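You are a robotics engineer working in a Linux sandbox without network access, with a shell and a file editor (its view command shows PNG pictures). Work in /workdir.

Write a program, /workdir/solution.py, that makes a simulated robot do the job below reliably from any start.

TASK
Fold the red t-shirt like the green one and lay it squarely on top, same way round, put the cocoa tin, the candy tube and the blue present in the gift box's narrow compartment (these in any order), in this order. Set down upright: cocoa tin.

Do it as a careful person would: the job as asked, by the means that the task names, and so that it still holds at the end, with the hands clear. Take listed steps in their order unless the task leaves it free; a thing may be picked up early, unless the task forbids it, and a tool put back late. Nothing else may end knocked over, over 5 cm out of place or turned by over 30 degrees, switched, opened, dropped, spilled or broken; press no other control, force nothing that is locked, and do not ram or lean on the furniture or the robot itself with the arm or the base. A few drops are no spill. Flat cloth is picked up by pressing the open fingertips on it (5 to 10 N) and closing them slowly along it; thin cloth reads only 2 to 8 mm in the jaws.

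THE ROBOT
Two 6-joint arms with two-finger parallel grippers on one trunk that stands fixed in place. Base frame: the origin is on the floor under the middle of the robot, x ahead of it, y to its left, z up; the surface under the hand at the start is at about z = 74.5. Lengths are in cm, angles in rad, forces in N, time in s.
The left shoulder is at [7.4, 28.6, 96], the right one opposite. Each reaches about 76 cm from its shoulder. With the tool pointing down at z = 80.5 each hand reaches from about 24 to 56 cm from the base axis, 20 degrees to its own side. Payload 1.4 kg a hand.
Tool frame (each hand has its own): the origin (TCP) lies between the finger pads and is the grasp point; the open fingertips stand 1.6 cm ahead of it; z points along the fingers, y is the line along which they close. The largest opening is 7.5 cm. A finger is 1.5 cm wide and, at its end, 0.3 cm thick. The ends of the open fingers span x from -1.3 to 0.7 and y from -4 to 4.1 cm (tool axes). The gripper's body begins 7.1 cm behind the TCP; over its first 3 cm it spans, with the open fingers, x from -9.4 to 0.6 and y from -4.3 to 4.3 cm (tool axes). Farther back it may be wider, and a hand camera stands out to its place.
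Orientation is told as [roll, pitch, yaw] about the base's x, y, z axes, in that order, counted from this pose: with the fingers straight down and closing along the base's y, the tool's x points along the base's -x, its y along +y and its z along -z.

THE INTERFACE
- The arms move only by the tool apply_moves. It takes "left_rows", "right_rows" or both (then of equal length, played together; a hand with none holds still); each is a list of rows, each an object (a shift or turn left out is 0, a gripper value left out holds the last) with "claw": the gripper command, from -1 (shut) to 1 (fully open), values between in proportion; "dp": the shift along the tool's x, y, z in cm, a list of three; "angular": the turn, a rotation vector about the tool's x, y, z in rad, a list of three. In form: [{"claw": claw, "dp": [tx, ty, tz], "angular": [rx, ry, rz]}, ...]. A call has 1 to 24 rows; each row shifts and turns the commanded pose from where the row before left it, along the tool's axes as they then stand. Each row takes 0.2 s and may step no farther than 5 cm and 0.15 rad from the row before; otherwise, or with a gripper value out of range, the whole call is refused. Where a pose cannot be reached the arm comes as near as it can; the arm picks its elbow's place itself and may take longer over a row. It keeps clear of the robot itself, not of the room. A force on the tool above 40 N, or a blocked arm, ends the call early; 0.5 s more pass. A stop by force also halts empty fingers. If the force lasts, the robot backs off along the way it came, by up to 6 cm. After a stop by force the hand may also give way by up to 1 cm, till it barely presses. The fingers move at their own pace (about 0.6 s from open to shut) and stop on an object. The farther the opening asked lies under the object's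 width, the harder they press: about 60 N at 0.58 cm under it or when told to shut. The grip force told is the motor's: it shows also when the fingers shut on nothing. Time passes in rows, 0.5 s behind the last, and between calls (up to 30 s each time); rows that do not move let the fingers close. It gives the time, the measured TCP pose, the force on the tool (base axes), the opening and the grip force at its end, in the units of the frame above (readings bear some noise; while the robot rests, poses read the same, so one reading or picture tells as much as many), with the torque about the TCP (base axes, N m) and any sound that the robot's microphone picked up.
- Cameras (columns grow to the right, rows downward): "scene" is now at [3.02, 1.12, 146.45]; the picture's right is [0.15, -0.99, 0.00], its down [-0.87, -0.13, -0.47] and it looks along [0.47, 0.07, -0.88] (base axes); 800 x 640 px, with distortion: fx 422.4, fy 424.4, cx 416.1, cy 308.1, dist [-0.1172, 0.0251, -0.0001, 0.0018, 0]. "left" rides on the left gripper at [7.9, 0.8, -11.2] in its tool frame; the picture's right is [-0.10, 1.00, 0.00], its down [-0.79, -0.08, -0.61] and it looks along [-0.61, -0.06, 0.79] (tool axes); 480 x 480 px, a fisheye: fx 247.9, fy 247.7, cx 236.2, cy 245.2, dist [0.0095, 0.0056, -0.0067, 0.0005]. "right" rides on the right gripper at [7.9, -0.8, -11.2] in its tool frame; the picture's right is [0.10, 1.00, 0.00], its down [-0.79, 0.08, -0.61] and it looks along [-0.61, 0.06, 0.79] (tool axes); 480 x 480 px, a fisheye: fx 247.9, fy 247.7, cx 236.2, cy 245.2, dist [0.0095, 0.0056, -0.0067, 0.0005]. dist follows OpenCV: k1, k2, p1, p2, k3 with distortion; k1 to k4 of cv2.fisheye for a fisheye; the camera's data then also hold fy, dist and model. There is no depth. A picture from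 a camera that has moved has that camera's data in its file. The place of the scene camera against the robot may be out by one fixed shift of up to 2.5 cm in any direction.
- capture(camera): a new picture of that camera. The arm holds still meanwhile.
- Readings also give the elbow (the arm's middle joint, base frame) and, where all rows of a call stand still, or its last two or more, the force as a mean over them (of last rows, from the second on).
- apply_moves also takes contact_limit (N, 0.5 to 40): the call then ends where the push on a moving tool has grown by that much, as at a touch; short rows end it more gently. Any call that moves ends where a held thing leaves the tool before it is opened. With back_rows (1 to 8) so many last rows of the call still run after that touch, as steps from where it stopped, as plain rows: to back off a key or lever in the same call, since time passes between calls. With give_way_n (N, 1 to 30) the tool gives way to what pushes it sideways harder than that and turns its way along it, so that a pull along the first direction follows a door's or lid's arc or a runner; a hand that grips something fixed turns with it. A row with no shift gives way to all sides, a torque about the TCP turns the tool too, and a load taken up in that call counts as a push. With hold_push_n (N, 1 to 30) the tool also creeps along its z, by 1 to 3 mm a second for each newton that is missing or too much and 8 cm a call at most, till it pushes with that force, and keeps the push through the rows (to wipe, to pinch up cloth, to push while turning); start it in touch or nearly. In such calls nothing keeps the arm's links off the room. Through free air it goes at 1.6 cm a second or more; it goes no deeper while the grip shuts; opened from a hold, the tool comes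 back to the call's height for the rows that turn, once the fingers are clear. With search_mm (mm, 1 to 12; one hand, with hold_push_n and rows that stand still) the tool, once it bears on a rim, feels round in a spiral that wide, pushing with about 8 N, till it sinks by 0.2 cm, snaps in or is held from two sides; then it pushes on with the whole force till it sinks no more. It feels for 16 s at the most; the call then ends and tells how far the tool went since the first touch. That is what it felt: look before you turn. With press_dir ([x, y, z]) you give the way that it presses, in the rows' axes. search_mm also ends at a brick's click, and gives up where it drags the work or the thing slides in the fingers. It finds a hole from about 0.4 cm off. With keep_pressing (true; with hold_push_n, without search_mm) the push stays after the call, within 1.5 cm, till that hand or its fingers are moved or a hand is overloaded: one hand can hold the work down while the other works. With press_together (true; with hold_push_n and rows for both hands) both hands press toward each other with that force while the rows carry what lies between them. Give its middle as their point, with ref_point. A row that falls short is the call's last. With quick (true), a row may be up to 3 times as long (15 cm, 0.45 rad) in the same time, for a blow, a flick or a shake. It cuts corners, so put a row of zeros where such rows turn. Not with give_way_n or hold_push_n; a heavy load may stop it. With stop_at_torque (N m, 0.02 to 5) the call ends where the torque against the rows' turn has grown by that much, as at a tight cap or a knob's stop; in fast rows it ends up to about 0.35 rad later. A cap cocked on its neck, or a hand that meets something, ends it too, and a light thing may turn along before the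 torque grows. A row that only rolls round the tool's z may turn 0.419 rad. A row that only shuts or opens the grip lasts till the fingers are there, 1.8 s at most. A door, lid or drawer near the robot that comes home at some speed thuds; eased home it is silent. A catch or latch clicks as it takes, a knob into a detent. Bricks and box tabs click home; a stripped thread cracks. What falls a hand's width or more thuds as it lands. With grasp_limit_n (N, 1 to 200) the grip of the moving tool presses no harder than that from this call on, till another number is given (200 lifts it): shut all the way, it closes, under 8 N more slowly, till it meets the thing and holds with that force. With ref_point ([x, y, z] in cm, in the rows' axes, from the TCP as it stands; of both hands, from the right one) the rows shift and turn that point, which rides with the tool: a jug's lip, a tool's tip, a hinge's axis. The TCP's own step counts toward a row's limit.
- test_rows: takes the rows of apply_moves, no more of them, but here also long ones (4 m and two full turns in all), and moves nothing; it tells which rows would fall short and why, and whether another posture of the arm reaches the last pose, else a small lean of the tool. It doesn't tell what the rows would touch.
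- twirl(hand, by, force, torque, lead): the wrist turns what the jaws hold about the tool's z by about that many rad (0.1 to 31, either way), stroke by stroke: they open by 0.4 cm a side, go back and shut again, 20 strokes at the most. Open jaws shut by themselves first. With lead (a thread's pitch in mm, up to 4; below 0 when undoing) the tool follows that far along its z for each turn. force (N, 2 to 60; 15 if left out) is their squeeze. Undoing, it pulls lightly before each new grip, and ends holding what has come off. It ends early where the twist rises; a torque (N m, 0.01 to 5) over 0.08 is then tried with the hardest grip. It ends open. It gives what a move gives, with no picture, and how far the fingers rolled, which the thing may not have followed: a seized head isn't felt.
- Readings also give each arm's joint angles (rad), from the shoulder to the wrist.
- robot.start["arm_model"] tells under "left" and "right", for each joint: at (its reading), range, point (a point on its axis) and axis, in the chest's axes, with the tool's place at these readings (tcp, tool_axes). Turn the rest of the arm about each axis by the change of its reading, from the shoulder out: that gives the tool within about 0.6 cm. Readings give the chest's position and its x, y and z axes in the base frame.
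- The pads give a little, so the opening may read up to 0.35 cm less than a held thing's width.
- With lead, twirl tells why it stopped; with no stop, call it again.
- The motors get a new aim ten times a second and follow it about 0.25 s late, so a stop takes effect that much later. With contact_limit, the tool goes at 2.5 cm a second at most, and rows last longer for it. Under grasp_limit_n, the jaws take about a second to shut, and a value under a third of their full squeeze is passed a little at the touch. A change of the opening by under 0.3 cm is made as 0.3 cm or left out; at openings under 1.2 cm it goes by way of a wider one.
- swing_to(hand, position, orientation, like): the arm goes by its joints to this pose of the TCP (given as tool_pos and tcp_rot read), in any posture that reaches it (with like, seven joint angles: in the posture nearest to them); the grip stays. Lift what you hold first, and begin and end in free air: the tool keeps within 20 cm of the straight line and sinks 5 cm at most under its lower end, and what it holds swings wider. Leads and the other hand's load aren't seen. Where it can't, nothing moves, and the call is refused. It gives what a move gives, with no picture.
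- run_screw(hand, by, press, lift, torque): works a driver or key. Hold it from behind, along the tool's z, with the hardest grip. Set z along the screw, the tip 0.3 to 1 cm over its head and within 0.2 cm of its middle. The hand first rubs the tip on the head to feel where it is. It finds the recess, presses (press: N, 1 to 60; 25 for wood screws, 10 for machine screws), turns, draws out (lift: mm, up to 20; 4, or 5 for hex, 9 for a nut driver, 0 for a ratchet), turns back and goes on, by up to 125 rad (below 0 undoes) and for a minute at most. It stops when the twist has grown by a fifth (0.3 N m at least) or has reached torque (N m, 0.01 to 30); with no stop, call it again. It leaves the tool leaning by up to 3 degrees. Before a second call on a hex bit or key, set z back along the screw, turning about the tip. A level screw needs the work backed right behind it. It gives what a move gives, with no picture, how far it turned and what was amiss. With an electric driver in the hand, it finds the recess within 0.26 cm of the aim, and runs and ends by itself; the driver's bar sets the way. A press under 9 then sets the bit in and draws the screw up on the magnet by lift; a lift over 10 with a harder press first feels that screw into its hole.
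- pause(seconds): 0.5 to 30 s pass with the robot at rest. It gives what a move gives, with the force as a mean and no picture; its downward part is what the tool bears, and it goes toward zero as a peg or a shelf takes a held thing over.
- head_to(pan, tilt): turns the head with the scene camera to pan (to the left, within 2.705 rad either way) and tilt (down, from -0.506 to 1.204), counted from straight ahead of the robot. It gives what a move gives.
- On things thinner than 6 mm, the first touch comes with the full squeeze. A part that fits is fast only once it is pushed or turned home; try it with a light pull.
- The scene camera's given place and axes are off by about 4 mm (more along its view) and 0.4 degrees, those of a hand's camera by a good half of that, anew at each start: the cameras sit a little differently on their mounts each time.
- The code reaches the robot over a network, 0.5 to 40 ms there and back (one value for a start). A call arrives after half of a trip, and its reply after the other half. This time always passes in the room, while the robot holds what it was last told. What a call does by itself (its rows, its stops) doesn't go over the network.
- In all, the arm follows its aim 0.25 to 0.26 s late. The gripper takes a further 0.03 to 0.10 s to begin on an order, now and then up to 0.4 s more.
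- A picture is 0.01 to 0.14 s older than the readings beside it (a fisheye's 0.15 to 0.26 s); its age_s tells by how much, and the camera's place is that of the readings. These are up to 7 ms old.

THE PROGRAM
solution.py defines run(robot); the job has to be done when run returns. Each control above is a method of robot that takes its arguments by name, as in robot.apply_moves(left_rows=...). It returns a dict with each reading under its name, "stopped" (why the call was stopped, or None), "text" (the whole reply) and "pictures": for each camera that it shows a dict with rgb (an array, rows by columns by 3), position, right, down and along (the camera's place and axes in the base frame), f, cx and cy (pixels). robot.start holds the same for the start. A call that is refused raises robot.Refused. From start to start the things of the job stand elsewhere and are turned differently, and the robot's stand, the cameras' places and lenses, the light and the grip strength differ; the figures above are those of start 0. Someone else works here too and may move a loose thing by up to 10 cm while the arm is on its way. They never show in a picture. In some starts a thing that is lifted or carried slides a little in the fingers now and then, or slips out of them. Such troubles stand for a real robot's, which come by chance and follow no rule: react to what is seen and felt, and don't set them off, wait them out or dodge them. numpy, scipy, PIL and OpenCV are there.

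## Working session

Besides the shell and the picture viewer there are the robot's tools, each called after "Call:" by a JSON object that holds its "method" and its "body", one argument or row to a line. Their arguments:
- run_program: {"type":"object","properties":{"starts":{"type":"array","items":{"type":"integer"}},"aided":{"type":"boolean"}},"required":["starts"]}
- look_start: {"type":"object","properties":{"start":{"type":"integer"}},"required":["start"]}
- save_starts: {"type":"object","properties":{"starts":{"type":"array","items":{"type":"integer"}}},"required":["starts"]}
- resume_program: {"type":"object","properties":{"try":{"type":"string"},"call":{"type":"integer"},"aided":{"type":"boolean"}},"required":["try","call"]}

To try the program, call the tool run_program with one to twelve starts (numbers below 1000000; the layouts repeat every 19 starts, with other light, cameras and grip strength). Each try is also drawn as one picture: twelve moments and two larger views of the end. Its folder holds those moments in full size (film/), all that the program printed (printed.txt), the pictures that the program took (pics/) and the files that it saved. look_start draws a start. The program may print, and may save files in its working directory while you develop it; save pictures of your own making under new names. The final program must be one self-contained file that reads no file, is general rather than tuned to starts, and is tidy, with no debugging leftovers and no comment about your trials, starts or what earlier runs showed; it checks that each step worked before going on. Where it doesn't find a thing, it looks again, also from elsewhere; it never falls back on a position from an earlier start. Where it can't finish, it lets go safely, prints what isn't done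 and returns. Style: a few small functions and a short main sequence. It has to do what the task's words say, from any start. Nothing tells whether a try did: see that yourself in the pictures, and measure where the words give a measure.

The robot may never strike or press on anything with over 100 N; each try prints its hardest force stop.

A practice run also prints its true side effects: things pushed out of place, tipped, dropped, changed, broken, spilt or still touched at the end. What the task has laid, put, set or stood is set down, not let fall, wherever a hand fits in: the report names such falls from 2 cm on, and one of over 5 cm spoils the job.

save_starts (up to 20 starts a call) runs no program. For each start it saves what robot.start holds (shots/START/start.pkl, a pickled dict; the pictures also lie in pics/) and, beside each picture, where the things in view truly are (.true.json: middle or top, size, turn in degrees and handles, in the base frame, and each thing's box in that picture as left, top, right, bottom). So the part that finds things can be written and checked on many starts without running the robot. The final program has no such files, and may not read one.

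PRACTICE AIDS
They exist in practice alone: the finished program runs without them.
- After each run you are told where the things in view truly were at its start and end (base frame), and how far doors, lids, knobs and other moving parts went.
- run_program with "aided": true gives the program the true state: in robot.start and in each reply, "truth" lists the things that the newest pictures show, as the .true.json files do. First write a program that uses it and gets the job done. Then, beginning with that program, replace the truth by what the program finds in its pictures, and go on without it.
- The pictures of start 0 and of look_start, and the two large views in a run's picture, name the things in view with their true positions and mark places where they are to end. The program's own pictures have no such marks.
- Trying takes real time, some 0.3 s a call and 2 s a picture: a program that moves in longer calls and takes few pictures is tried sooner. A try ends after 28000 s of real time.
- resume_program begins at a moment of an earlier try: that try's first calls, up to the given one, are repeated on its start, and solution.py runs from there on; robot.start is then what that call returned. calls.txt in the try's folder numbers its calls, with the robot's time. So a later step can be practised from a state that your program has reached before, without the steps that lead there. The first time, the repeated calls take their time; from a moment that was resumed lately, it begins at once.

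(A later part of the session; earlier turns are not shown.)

Call:
{"method": "run_program", "body": {
  "starts": [90,71,87,68,88,86,80,85,91,93,79,75],
  "aided": true
}}

```text
start 90: the program ran to its end; ended at 219 s after 138 calls; force stops 0; side effects: none; picture: runs/049_start90/film.png
truly, at the start (base frame, cm): red t-shirt middle [54.1, 32.3, 74.7], its own corners (two of the hem, then the upper outer ends) [[30.1, 16.9, 74.7], [31.9, 50.1, 74.7], [66.9, 56.8, 74.8], [64.2, 6.4, 74.8]], the middle of its top edge [74.4, 31.2, 74.7], 100% lying open; cocoa tin middle [53.6, -35.0, 77.5], turned 94.0 degrees; gift box's narrow compartment top [68.0, -10.5, 74.9], turned -83.0 degrees; candy tube middle [29.4, -20.3, 78.2], turned 56.0 degrees; blue present middle [31.1, -31.9, 76.3], turned -124.0 degrees; folded green t-shirt middle [50.0, -12.7, 75.9], turned -84.0 degrees; flat gift box middle [54.9, -12.1, 76.0], turned -83.0 degrees
truly, at the end (base frame, cm): red t-shirt middle [49.0, -12.6, 78.2], its own corners (two of the hem, then the upper outer ends) [[54.8, -8.8, 78.5], [60.0, -14.9, 77.2], [51.1, -8.8, 77.1], [51.7, -15.7, 78.1]], the middle of its top edge [59.1, -11.4, 77.2], 27% lying open; cocoa tin middle [53.6, -35.0, 77.5], turned 94.0 degrees; gift box's narrow compartment top [68.0, -10.5, 74.9], turned -83.0 degrees; candy tube middle [29.4, -20.3, 78.2], turned 56.0 degrees; blue present middle [31.1, -31.9, 76.3], turned -124.0 degrees
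Not done: the gifts

start 71: the program ran to its end; ended at 227 s after 139 calls; force stops 0; side effects: none; picture: runs/049_start71/film.png
truly, at the start (base frame, cm): red t-shirt middle [54.1, 32.3, 74.7], its own corners (two of the hem, then the upper outer ends) [[30.1, 16.9, 74.7], [31.9, 50.1, 74.7], [66.9, 56.8, 74.8], [64.2, 6.4, 74.8]], the middle of its top edge [74.4, 31.2, 74.7], 100% lying open; cocoa tin middle [53.6, -35.0, 77.5], turned 94.0 degrees; gift box's narrow compartment top [68.0, -10.5, 74.9], turned -83.0 degrees; candy tube middle [29.4, -20.3, 78.2], turned 56.0 degrees; blue present middle [31.1, -31.9, 76.3], turned -124.0 degrees; folded green t-shirt middle [50.0, -12.7, 75.9], turned -84.0 degrees; flat gift box middle [54.9, -12.1, 76.0], turned -83.0 degrees
truly, at the end (base frame, cm): red t-shirt middle [48.8, -12.5, 78.1], its own corners (two of the hem, then the upper outer ends) [[57.2, -5.7, 78.3], [59.7, -14.2, 77.1], [51.3, -9.7, 77.1], [51.3, -15.1, 78.5]], the middle of its top edge [59.4, -10.8, 77.5], 27% lying open; cocoa tin middle [53.6, -35.0, 77.5], turned 94.0 degrees; gift box's narrow compartment top [68.0, -10.5, 74.9], turned -83.0 degrees; candy tube middle [29.4, -20.3, 78.2], turned 56.0 degrees; blue present middle [31.1, -31.9, 76.3], turned -124.0 degrees
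Not done: the gifts

start 87: the program ran to its end; ended at 232 s after 145 calls; force stops 0; side effects: none; picture: runs/049_start87/film.png
truly, at the start (base frame, cm): red t-shirt middle [47.8, 33.8, 74.7], its own corners (two of the hem, then the upper outer ends) [[23.4, 19.2, 74.7], [26.1, 52.3, 74.7], [61.3, 58.0, 74.8], [57.2, 7.8, 74.8]], the middle of its top edge [68.0, 32.2, 74.7], 100% lying open; cocoa tin middle [25.0, -34.4, 77.5], turned 103.0 degrees; gift box's narrow compartment top [56.3, -12.6, 74.9], turned -97.0 degrees; candy tube middle [32.9, -34.2, 78.2], turned -83.0 degrees; blue present middle [53.6, -36.7, 76.3], turned -22.0 degrees; folded green t-shirt middle [38.3, -10.5, 75.9], turned -97.0 degrees; flat gift box middle [43.2, -11.0, 76.0], turned -97.0 degrees
truly, at the end (base frame, cm): red t-shirt middle [37.5, -9.1, 78.2], its own corners (two of the hem, then the upper outer ends) [[46.8, -6.6, 78.8], [46.4, -12.2, 77.1], [41.1, -6.9, 77.1], [39.0, -11.6, 77.8]], the middle of its top edge [48.2, -10.2, 77.3], 27% lying open; cocoa tin middle [25.0, -34.4, 77.5], turned 103.0 degrees; gift box's narrow compartment top [56.3, -12.6, 74.9], turned -97.0 degrees; candy tube middle [32.9, -34.2, 78.2], turned -83.0 degrees; blue present middle [53.6, -36.7, 76.3], turned -22.0 degrees; folded green t-shirt middle [38.3, -10.5, 75.9], turned -97.0 degrees; flat gift box middle [43.2, -11.0, 76.0], turned -97.0 degrees
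Not done: the gifts

start 68: the program ran to its end; ended at 242 s after 152 calls; force stops 0; side effects: none; picture: runs/049_start68/film.png
truly, at the start (base frame, cm): red t-shirt middle [47.8, 33.8, 74.7], its own corners (two of the hem, then the upper outer ends) [[23.4, 19.2, 74.7], [26.1, 52.3, 74.7], [61.3, 58.0, 74.8], [57.2, 7.8, 74.8]], the middle of its top edge [68.0, 32.2, 74.7], 100% lying open; cocoa tin middle [25.0, -34.4, 77.5], turned 103.0 degrees; gift box's narrow compartment top [56.3, -12.6, 74.9], turned -97.0 degrees; candy tube middle [32.9, -34.2, 78.2], turned -83.0 degrees; blue present middle [53.6, -36.7, 76.3], turned -22.0 degrees; folded green t-shirt middle [38.3, -10.5, 75.9], turned -97.0 degrees; flat gift box middle [43.2, -11.0, 76.0], turned -97.0 degrees
truly, at the end (base frame, cm): red t-shirt middle [37.2, -7.0, 78.4], its own corners (two of the hem, then the upper outer ends) [[46.7, -4.7, 79.0], [44.2, -11.3, 77.1], [39.1, -6.4, 77.1], [39.7, -11.3, 79.1]], the middle of its top edge [46.9, -8.6, 77.2], 25% lying open; cocoa tin middle [25.0, -34.4, 77.5], turned 103.0 degrees; gift box's narrow compartment top [56.3, -12.6, 74.9], turned -97.0 degrees; candy tube middle [32.9, -34.2, 78.2], turned -83.0 degrees; blue present middle [53.6, -36.7, 76.3], turned -22.0 degrees; folded green t-shirt middle [38.3, -10.5, 75.9], turned -97.0 degrees; flat gift box middle [43.2, -11.0, 76.0], turned -97.0 degrees
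Not done: the red t-shirt (an edge is 3.3 cm off), the gifts

start 88: the program ran to its end; ended at 204 s after 132 calls; force stops 0; side effects: none; picture: runs/049_start88/film.png
truly, at the start (base frame, cm): red t-shirt middle [57.6, 34.0, 74.7], its own corners (two of the hem, then the upper outer ends) [[33.2, 19.3, 74.7], [35.8, 52.5, 74.7], [71.0, 58.3, 74.8], [67.1, 8.0, 74.8]], the middle of its top edge [77.8, 32.5, 74.7], 100% lying open; cocoa tin middle [33.1, -38.5, 77.5], turned 88.0 degrees; gift box's narrow compartment top [66.2, -15.6, 74.9], turned -79.0 degrees; candy tube middle [39.5, -41.2, 78.2], turned 111.0 degrees; blue present middle [53.7, -40.6, 76.3], turned 122.0 degrees; folded green t-shirt middle [48.4, -19.1, 75.9], turned -79.0 degrees; flat gift box middle [53.2, -18.1, 76.0], turned -79.0 degrees
truly, at the end (base frame, cm): red t-shirt middle [47.0, -18.7, 78.2], its own corners (two of the hem, then the upper outer ends) [[53.8, -14.3, 77.5], [57.3, -17.8, 77.1], [47.0, -14.2, 77.1], [50.3, -20.8, 77.8]], the middle of its top edge [57.6, -18.0, 78.5], 25% lying open; cocoa tin middle [33.1, -38.5, 77.5], turned 88.0 degrees; gift box's narrow compartment top [66.2, -15.6, 74.9], turned -79.0 degrees; candy tube middle [39.5, -41.2, 78.2], turned 111.0 degrees; blue present middle [53.7, -40.6, 76.3], turned 122.0 degrees; folded green t-shirt middle [48.4, -19.0, 75.9], turned -79.0 degrees
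Not done: the gifts

start 86: the program ran to its end; ended at 229 s after 144 calls; force stops 0; side effects: none; picture: runs/049_start86/film.png
truly, at the start (base frame, cm): red t-shirt middle [45.0, 30.3, 74.7], its own corners (two of the hem, then the upper outer ends) [[21.3, 14.4, 74.7], [22.5, 47.7, 74.7], [57.4, 55.1, 74.8], [55.6, 4.7, 74.8]], the middle of its top edge [65.3, 29.6, 74.7], 100% lying open; cocoa tin middle [21.1, -32.1, 77.5], turned 86.0 degrees; gift box's narrow compartment top [48.3, -9.9, 74.9], turned -89.0 degrees; candy tube middle [37.9, -28.5, 78.2], turned 172.0 degrees; blue present middle [46.2, -35.1, 76.3], turned -108.0 degrees; folded green t-shirt middle [30.1, -10.2, 75.9], turned -90.0 degrees; flat gift box middle [35.0, -10.1, 76.0], turned -89.0 degrees
truly, at the end (base frame, cm): red t-shirt middle [29.6, -8.7, 78.3], its own corners (two of the hem, then the upper outer ends) [[39.0, -4.7, 77.6], [35.1, -11.2, 77.5], [29.4, -4.8, 77.1], [31.8, -11.3, 77.5]], the middle of its top edge [40.2, -8.2, 77.1], 25% lying open; cocoa tin middle [21.1, -32.1, 77.5], turned 86.0 degrees; gift box's narrow compartment top [48.3, -9.9, 74.9], turned -89.0 degrees; candy tube middle [37.9, -28.5, 78.2], turned 172.0 degrees; blue present middle [46.2, -35.1, 76.3], turned -108.0 degrees; folded green t-shirt middle [30.1, -10.2, 75.9], turned -90.0 degrees; flat gift box middle [35.0, -10.1, 76.0], turned -89.0 degrees
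Not done: the gifts

start 80: the program ran to its end; ended at 221 s after 141 calls; force stops 0; side effects: none; picture: runs/049_start80/film.png
truly, at the start (base frame, cm): red t-shirt middle [50.6, 29.2, 74.7], its own corners (two of the hem, then the upper outer ends) [[24.0, 18.9, 74.7], [32.3, 51.1, 74.7], [68.0, 50.8, 74.8], [55.4, 2.0, 74.8]], the middle of its top edge [70.2, 24.2, 74.7], 100% lying open; cocoa tin middle [32.0, -35.2, 77.5], turned -40.0 degrees; gift box's narrow compartment top [57.0, -12.5, 74.9], turned -83.0 degrees; candy tube middle [55.7, -35.7, 78.2], turned 23.0 degrees; blue present middle [40.7, -33.5, 76.3], turned 26.0 degrees; folded green t-shirt middle [39.0, -14.7, 75.9], turned -84.0 degrees; flat gift box middle [43.9, -14.0, 76.0], turned -83.0 degrees
truly, at the end (base frame, cm): red t-shirt middle [37.9, -14.1, 78.2], its own corners (two of the hem, then the upper outer ends) [[44.4, -6.8, 78.7], [47.8, -14.8, 77.1], [39.9, -9.8, 77.1], [42.3, -17.0, 77.9]], the middle of its top edge [48.2, -11.3, 77.1], 27% lying open; cocoa tin middle [32.0, -35.2, 77.5], turned -40.0 degrees; gift box's narrow compartment top [57.0, -12.5, 74.9], turned -83.0 degrees; candy tube middle [55.7, -35.7, 78.2], turned 23.0 degrees; blue present middle [40.7, -33.5, 76.3], turned 26.0 degrees; folded green t-shirt middle [39.0, -14.6, 75.9], turned -84.0 degrees; flat gift box middle [43.9, -14.0, 76.0], turned -83.0 degrees
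Not done: the gifts

start 85: the program ran to its end; ended at 209 s after 136 calls; force stops 0; side effects: none; picture: runs/049_start85/film.png
truly, at the start (base frame, cm): red t-shirt middle [52.1, 31.6, 74.7], its own corners (two of the hem, then the upper outer ends) [[31.5, 11.9, 74.7], [26.9, 44.9, 74.7], [60.0, 58.1, 74.8], [66.9, 8.2, 74.8]], the middle of its top edge [72.2, 34.4, 74.7], 100% lying open; cocoa tin middle [33.7, -32.9, 77.5], turned -52.0 degrees; gift box's narrow compartment top [64.0, -11.3, 74.9], turned -95.0 degrees; candy tube middle [54.4, -32.6, 78.2], turned 80.0 degrees; blue present middle [47.0, -31.7, 76.3], turned 43.0 degrees; folded green t-shirt middle [45.9, -9.7, 75.9], turned -96.0 degrees; flat gift box middle [50.8, -10.1, 76.0], turned -95.0 degrees
truly, at the end (base frame, cm): red t-shirt middle [45.2, -9.4, 78.2], its own corners (two of the hem, then the upper outer ends) [[55.2, -4.9, 78.8], [52.7, -12.6, 77.9], [47.9, -5.5, 77.1], [47.7, -10.1, 78.3]], the middle of its top edge [55.0, -9.7, 77.4], 26% lying open; cocoa tin middle [33.7, -32.9, 77.5], turned -52.0 degrees; gift box's narrow compartment top [64.0, -11.3, 74.9], turned -95.0 degrees; candy tube middle [54.4, -32.6, 78.2], turned 80.0 degrees; blue present middle [47.0, -31.7, 76.3], turned 43.0 degrees
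Not done: the gifts

start 91: the program ran to its end; ended at 220 s after 140 calls; force stops 0; side effects: none; picture: runs/049_start91/film.png
truly, at the start (base frame, cm): red t-shirt middle [52.0, 33.0, 74.7], its own corners (two of the hem, then the upper outer ends) [[26.9, 19.5, 74.7], [31.2, 52.5, 74.7], [66.6, 56.6, 74.8], [60.1, 6.5, 74.8]], the middle of its top edge [72.1, 30.4, 74.7], 100% lying open; cocoa tin middle [50.7, -32.7, 77.5], turned -89.0 degrees; gift box's narrow compartment top [60.1, -13.5, 74.9], turned -89.0 degrees; candy tube middle [39.4, -33.3, 78.2], turned 152.0 degrees; blue present middle [30.5, -30.9, 76.3], turned 41.0 degrees; folded green t-shirt middle [42.0, -13.7, 75.9], turned -90.0 degrees; flat gift box middle [46.9, -13.6, 76.0], turned -89.0 degrees
truly, at the end (base frame, cm): red t-shirt middle [40.9, -12.5, 78.3], its own corners (two of the hem, then the upper outer ends) [[48.5, -9.6, 77.5], [50.1, -15.8, 77.8], [43.8, -10.1, 77.1], [44.0, -15.8, 77.9]], the middle of its top edge [51.1, -13.3, 77.7], 26% lying open; cocoa tin middle [50.7, -32.7, 77.5], turned -89.0 degrees; gift box's narrow compartment top [60.1, -13.5, 74.9], turned -89.0 degrees; candy tube middle [39.4, -33.3, 78.2], turned 152.0 degrees; blue present middle [30.5, -30.9, 76.3], turned 41.0 degrees; folded green t-shirt middle [42.0, -13.7, 75.9], turned -90.0 degrees; flat gift box middle [46.9, -13.6, 76.0], turned -89.0 degrees
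Not done: the gifts

start 93: the program ran to its end; ended at 205 s after 132 calls; force stops 0; side effects: none; picture: runs/049_start93/film.png
truly, at the start (base frame, cm): red t-shirt middle [55.4, 35.1, 74.7], its own corners (two of the hem, then the upper outer ends) [[33.5, 16.9, 74.7], [31.1, 50.1, 74.7], [65.1, 61.1, 74.8], [68.7, 10.8, 74.8]], the middle of its top edge [75.6, 36.6, 74.7], 100% lying open; cocoa tin middle [42.6, -30.1, 77.5], turned 56.0 degrees; gift box's narrow compartment top [59.6, -12.2, 74.9], turned -92.0 degrees; candy tube middle [54.2, -30.5, 78.2], turned -54.0 degrees; blue present middle [31.0, -30.8, 76.3], turned -25.0 degrees; folded green t-shirt middle [41.5, -11.6, 75.9], turned -92.0 degrees; flat gift box middle [46.4, -11.7, 76.0], turned -92.0 degrees
truly, at the end (base frame, cm): red t-shirt middle [40.5, -12.0, 78.2], its own corners (two of the hem, then the upper outer ends) [[49.2, -9.0, 78.1], [50.4, -12.0, 77.1], [40.4, -6.5, 77.1], [41.8, -12.0, 77.4]], the middle of its top edge [51.2, -12.7, 78.8], 26% lying open; cocoa tin middle [42.6, -30.1, 77.5], turned 56.0 degrees; gift box's narrow compartment top [59.6, -12.2, 74.9], turned -92.0 degrees; candy tube middle [54.2, -30.5, 78.2], turned -54.0 degrees; blue present middle [31.0, -30.8, 76.3], turned -25.0 degrees; folded green t-shirt middle [41.5, -11.6, 75.9], turned -92.0 degrees
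Not done: the gifts

start 79: the program ran to its end; ended at 203 s after 131 calls; force stops 0; side effects: none; picture: runs/049_start79/film.png
truly, at the start (base frame, cm): red t-shirt middle [54.9, 36.4, 74.7], its own corners (two of the hem, then the upper outer ends) [[33.8, 17.2, 74.7], [30.0, 50.3, 74.7], [63.5, 62.7, 74.8], [69.2, 12.6, 74.8]], the middle of its top edge [75.1, 38.7, 74.7], 100% lying open; cocoa tin middle [51.3, -30.1, 77.5], turned 14.0 degrees; gift box's narrow compartment top [59.5, -9.4, 74.9], turned -91.0 degrees; candy tube middle [27.5, -27.6, 78.2], turned -157.0 degrees; blue present middle [37.7, -34.1, 76.3], turned -26.0 degrees; folded green t-shirt middle [41.4, -9.1, 75.9], turned -91.0 degrees; flat gift box middle [46.3, -9.2, 76.0], turned -91.0 degrees
truly, at the end (base frame, cm): red t-shirt middle [40.8, -9.2, 78.3], its own corners (two of the hem, then the upper outer ends) [[50.4, -7.1, 78.6], [50.9, -10.4, 77.1], [44.2, -3.7, 77.1], [42.7, -10.3, 78.5]], the middle of its top edge [51.3, -10.4, 78.1], 26% lying open; cocoa tin middle [51.3, -30.1, 77.5], turned 14.0 degrees; gift box's narrow compartment top [59.5, -9.4, 74.9], turned -91.0 degrees; candy tube middle [27.5, -27.6, 78.2], turned -157.0 degrees; blue present middle [37.7, -34.1, 76.3], turned -26.0 degrees; folded green t-shirt middle [41.4, -9.1, 75.9], turned -91.0 degrees
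Not done: the gifts

start 75: the program ran to its end; ended at 217 s after 136 calls; force stops 0; side effects: none; picture: runs/049_start75/film.png
truly, at the start (base frame, cm): red t-shirt middle [56.5, 22.1, 74.7], its own corners (two of the hem, then the upper outer ends) [[31.6, 8.2, 74.7], [35.4, 41.3, 74.7], [70.8, 45.9, 74.8], [65.1, -4.2, 74.8]], the middle of its top edge [76.7, 19.8, 74.7], 100% lying open; cocoa tin middle [42.4, -45.2, 77.5], turned -66.0 degrees; gift box's narrow compartment top [67.9, -18.0, 74.9], turned -84.0 degrees; candy tube middle [50.0, -49.2, 78.2], turned -130.0 degrees; blue present middle [54.8, -41.1, 76.3], turned -81.0 degrees; folded green t-shirt middle [49.9, -20.0, 75.9], turned -84.0 degrees; flat gift box middle [54.7, -19.4, 76.0], turned -84.0 degrees
truly, at the end (base frame, cm): red t-shirt middle [48.6, -19.4, 78.3], its own corners (two of the hem, then the upper outer ends) [[56.3, -12.1, 77.1], [56.5, -21.9, 77.6], [51.6, -17.2, 77.1], [48.8, -23.8, 78.6]], the middle of its top edge [58.3, -17.1, 77.3], 26% lying open; cocoa tin middle [42.4, -45.2, 77.5], turned -66.0 degrees; gift box's narrow compartment top [67.9, -18.0, 74.9], turned -84.0 degrees; candy tube middle [50.0, -49.2, 78.2], turned -130.0 degrees; blue present middle [54.8, -41.1, 76.3], turned -81.0 degrees; door middle [-5.0, 83.4, 99.9], turned to 0.0 degrees (shut 0.0, open 100.0); folded green t-shirt middle [49.9, -20.0, 75.9], turned -84.0 degrees
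truly, parts that move: door turns from 0 (shut) to 100 (open) degrees: 0 at the start, 0 to 0 on the way, 0 at the end
Not done: the gifts
```

```bash
cd /workdir; ls; python sum.py 049; python ext.py -v 049; python fin.py v/f.png 6 10 79 $(ls -d runs/049_* | sort -t t -k3 -n)
```

```text
build.sh
cal1.py
cal2.py
cal3.py
camerr.py
col.py
crop.py
des.py
dev.py
drag.py
ed.py
exp1.py
exp2.py
exp3.py
exp4.py
exp5.py
exp6.py
exp7.py
ext.py
fake.py
fin.py
fitcol.py
fitcol2.py
fitcol3.py
gsum.py
inh.py
kin.py
lib.py
lib2.py
main1.py
main2.py
main3.py
main4.py
main5.py
main6.py
main7.py
mid.py
mont.py
old
ort.py
p0_head.py
p1_arm.py
p2_see.py
p3_cloth.py
p4_items.py
pats.py
pics
plans.sh
rp.py
runs
shots
solution.py
start0
sum.py
t1.py
t10.py
t11.py
t12.py
t13.py
t14.py
t15.py
t16.py
t17.py
t18.py
t19.py
t2.py
t20.py
t21.py
t22.py
t23.py
t24.py
t25.py
t26.py
t27.py
t28.py
t29.py
t3.py
t30.py
t4.py
t40.py
t41.py
t42.py
t43.py
t44.py
t45.py
t46.py
t5.py
t6.py
t7.py
t8.py
t9.py
tidy.py
tl.py
v
vis.py
 68 -10.6,  9.3  -9.9, -5.6   6.4, -5.8   9.4, 10.7 n  8.3, 2.9 80.6 | 21.1 -6.2..-5.8 | 0.24, 0.22 0.21 0.91 0.19 0.58 LAPSE [('right', "row 1 (row 1: the arm can't take that pose from this RETRY pinch
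 71 -11.0,  7.3 -10.9, -6.5  10.0, -8.3   9.4,  8.5 n  9.5, 0.9 80.4 | 20.9 -6.3..-6.7 | 0.23, 0.2 0.23 0.8 0.75 LAPSE [('right', "row 1 (row 1: the arm can't take that pose from this
 75 -11.4,  8.2  -8.8, -8.6   8.0, -9.4   8.2, 10.0 n  8.7, 2.0 80.5 | 21.5 -6.4..-5.7 | 0.22, 0.26 0.2 1.01 0.7
 79 -10.2,  7.5 -10.9, -7.2   9.7, -8.9   9.7,  7.4 n  9.9,-1.1 80.6 | 21.4 -5.6..-5.9 | 0.24, 0.24 0.19 0.77 0.65
 80 -11.8,  6.9 -10.3, -8.6   9.7, -7.7   8.8, 10.5 n  9.5, 2.3 80.3 | 20.8 -5.8..-6.2 | 0.2, 0.2 0.2 0.88 0.78
 85 -11.0,  6.7 -10.9, -8.0   9.4, -9.0   9.4,  9.2 n  9.1, 0.9 80.2 | 21.1 -6.0..-5.6 | 0.25, 0.22 0.2 0.78 0.63
 86 -10.5,  8.9  -9.6, -4.7   9.7, -7.5   9.8,  9.6 n 10.1, 2.0 80.5 | 21.2 -6.9..-6.4 | 0.24, 0.2 0.22 0.87 0.73
 87 -10.0,  8.3 -11.8, -6.8   8.2, -8.3   9.6,  9.8 n  9.8, 1.5 80.5 | 21.1 -5.6..-5.7 | 0.23, 0.23 0.2 0.78 0.7 LAPSE [('right', "row 1 (row 1: the arm can't take that pose from this
 88 -10.7,  9.3 -11.5, -6.9   8.0, -9.4   9.1,  8.2 n  9.2,-0.8 80.2 | 22.0 -6.7..-6.8 | 0.2, 0.2 0.21 0.77 0.7
 90  -9.3,  9.0 -11.1, -7.5   8.6,-10.0   9.1,  8.6 n  9.2, 0.3 80.5 | 21.2 -7.1..-6.8 | 0.23, 0.2 0.2 0.66 0.59 LAPSE [('right', "row 1 (row 1: the arm can't take that pose from this
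 91  -9.5,  9.2 -11.7, -6.5   7.9, -7.4   9.2,  9.4 n  9.1, 0.4 80.4 | 21.5 -6.9..-7.0 | 0.22, 0.22 0.2 0.7 0.64 LAPSE [('right', "row 1 (row 1: the arm can't take that pose from this
 93  -9.9,  7.3 -11.2, -9.5  11.0, -7.6   9.2,  8.0 n  9.7,-0.8 80.0 | 22.3 -5.8..-6.5 | 0.23, 0.21 0.21 0.7 0.7
    -10.6   8.2 -10.9  -7.1   9.0  -8.3   9.3   9.3   9.3   0.9  80.5
      0.7   0.9   0.9   1.3   1.2   1.1   0.4   1.0   0.5   1.3   0.2
  68 -12.2  10.7  -6.1  12.3  22.9  18.4  -6.0  11.9  -0.3   2.7  -1.9  18.3   8.7
  71 -11.4  11.2 -10.1   9.5  22.6  19.6  -9.8   9.1  -4.7  -2.6  -2.7  19.3   8.9
  75 -11.1  10.1  -9.9  10.0  21.2  19.9  -9.7   9.6  -2.4  -1.2   1.0  20.0   9.3
  79 -11.0  11.2  -9.5   8.6  22.2  18.2  -9.2   8.4  -3.9  -1.5  -2.0  18.1   9.2
  80 -11.7  10.8  -9.2  10.5  22.5  19.7  -8.8   9.3   2.4   6.7   5.1  18.9   9.5
  85 -11.2  11.2  -9.4   9.4  22.4  18.7  -9.0   8.8  -3.1   3.5  -2.8  18.9   9.3
  86 -10.8  11.2  -8.1  10.6  22.1  18.7  -7.5  10.3  -6.2  -1.1   3.7  18.8   9.1
  87 -11.8  10.7  -9.2  10.3  22.6  19.5  -8.6  10.1  -6.0   2.3  -4.1  19.2   9.2
  88 -12.0  10.4  -9.3   9.9  22.4  19.2  -8.7   9.4  -4.9  -3.3  -3.7  18.4   9.3
  90 -11.3  11.0 -10.1  10.0  22.3  20.1  -9.6   9.7  -4.4  -3.1  -2.4  19.7   9.2
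  91 -11.8  10.4  -9.2  10.7  22.2  19.9  -8.6  10.3  -6.6   2.0  -1.2  19.9   8.8
  93 -12.1  11.5  -9.7   8.5  23.6  18.2  -9.6   8.3   0.6  -1.5  -0.5  18.2   9.1
049   umin  umax  vmin  vmax   len   wid  Rmid  Lmid  Rang  Lang  rect rectw fill
     -11.5  10.9  -9.1  10.0  22.4  19.2  -8.8   9.6  -3.3   0.3  -1.0  19.0   9.1
       0.4   0.4   1.1   1.0   0.5   0.7   1.0   1.0   2.7   3.0   2.7   0.6   0.2
```

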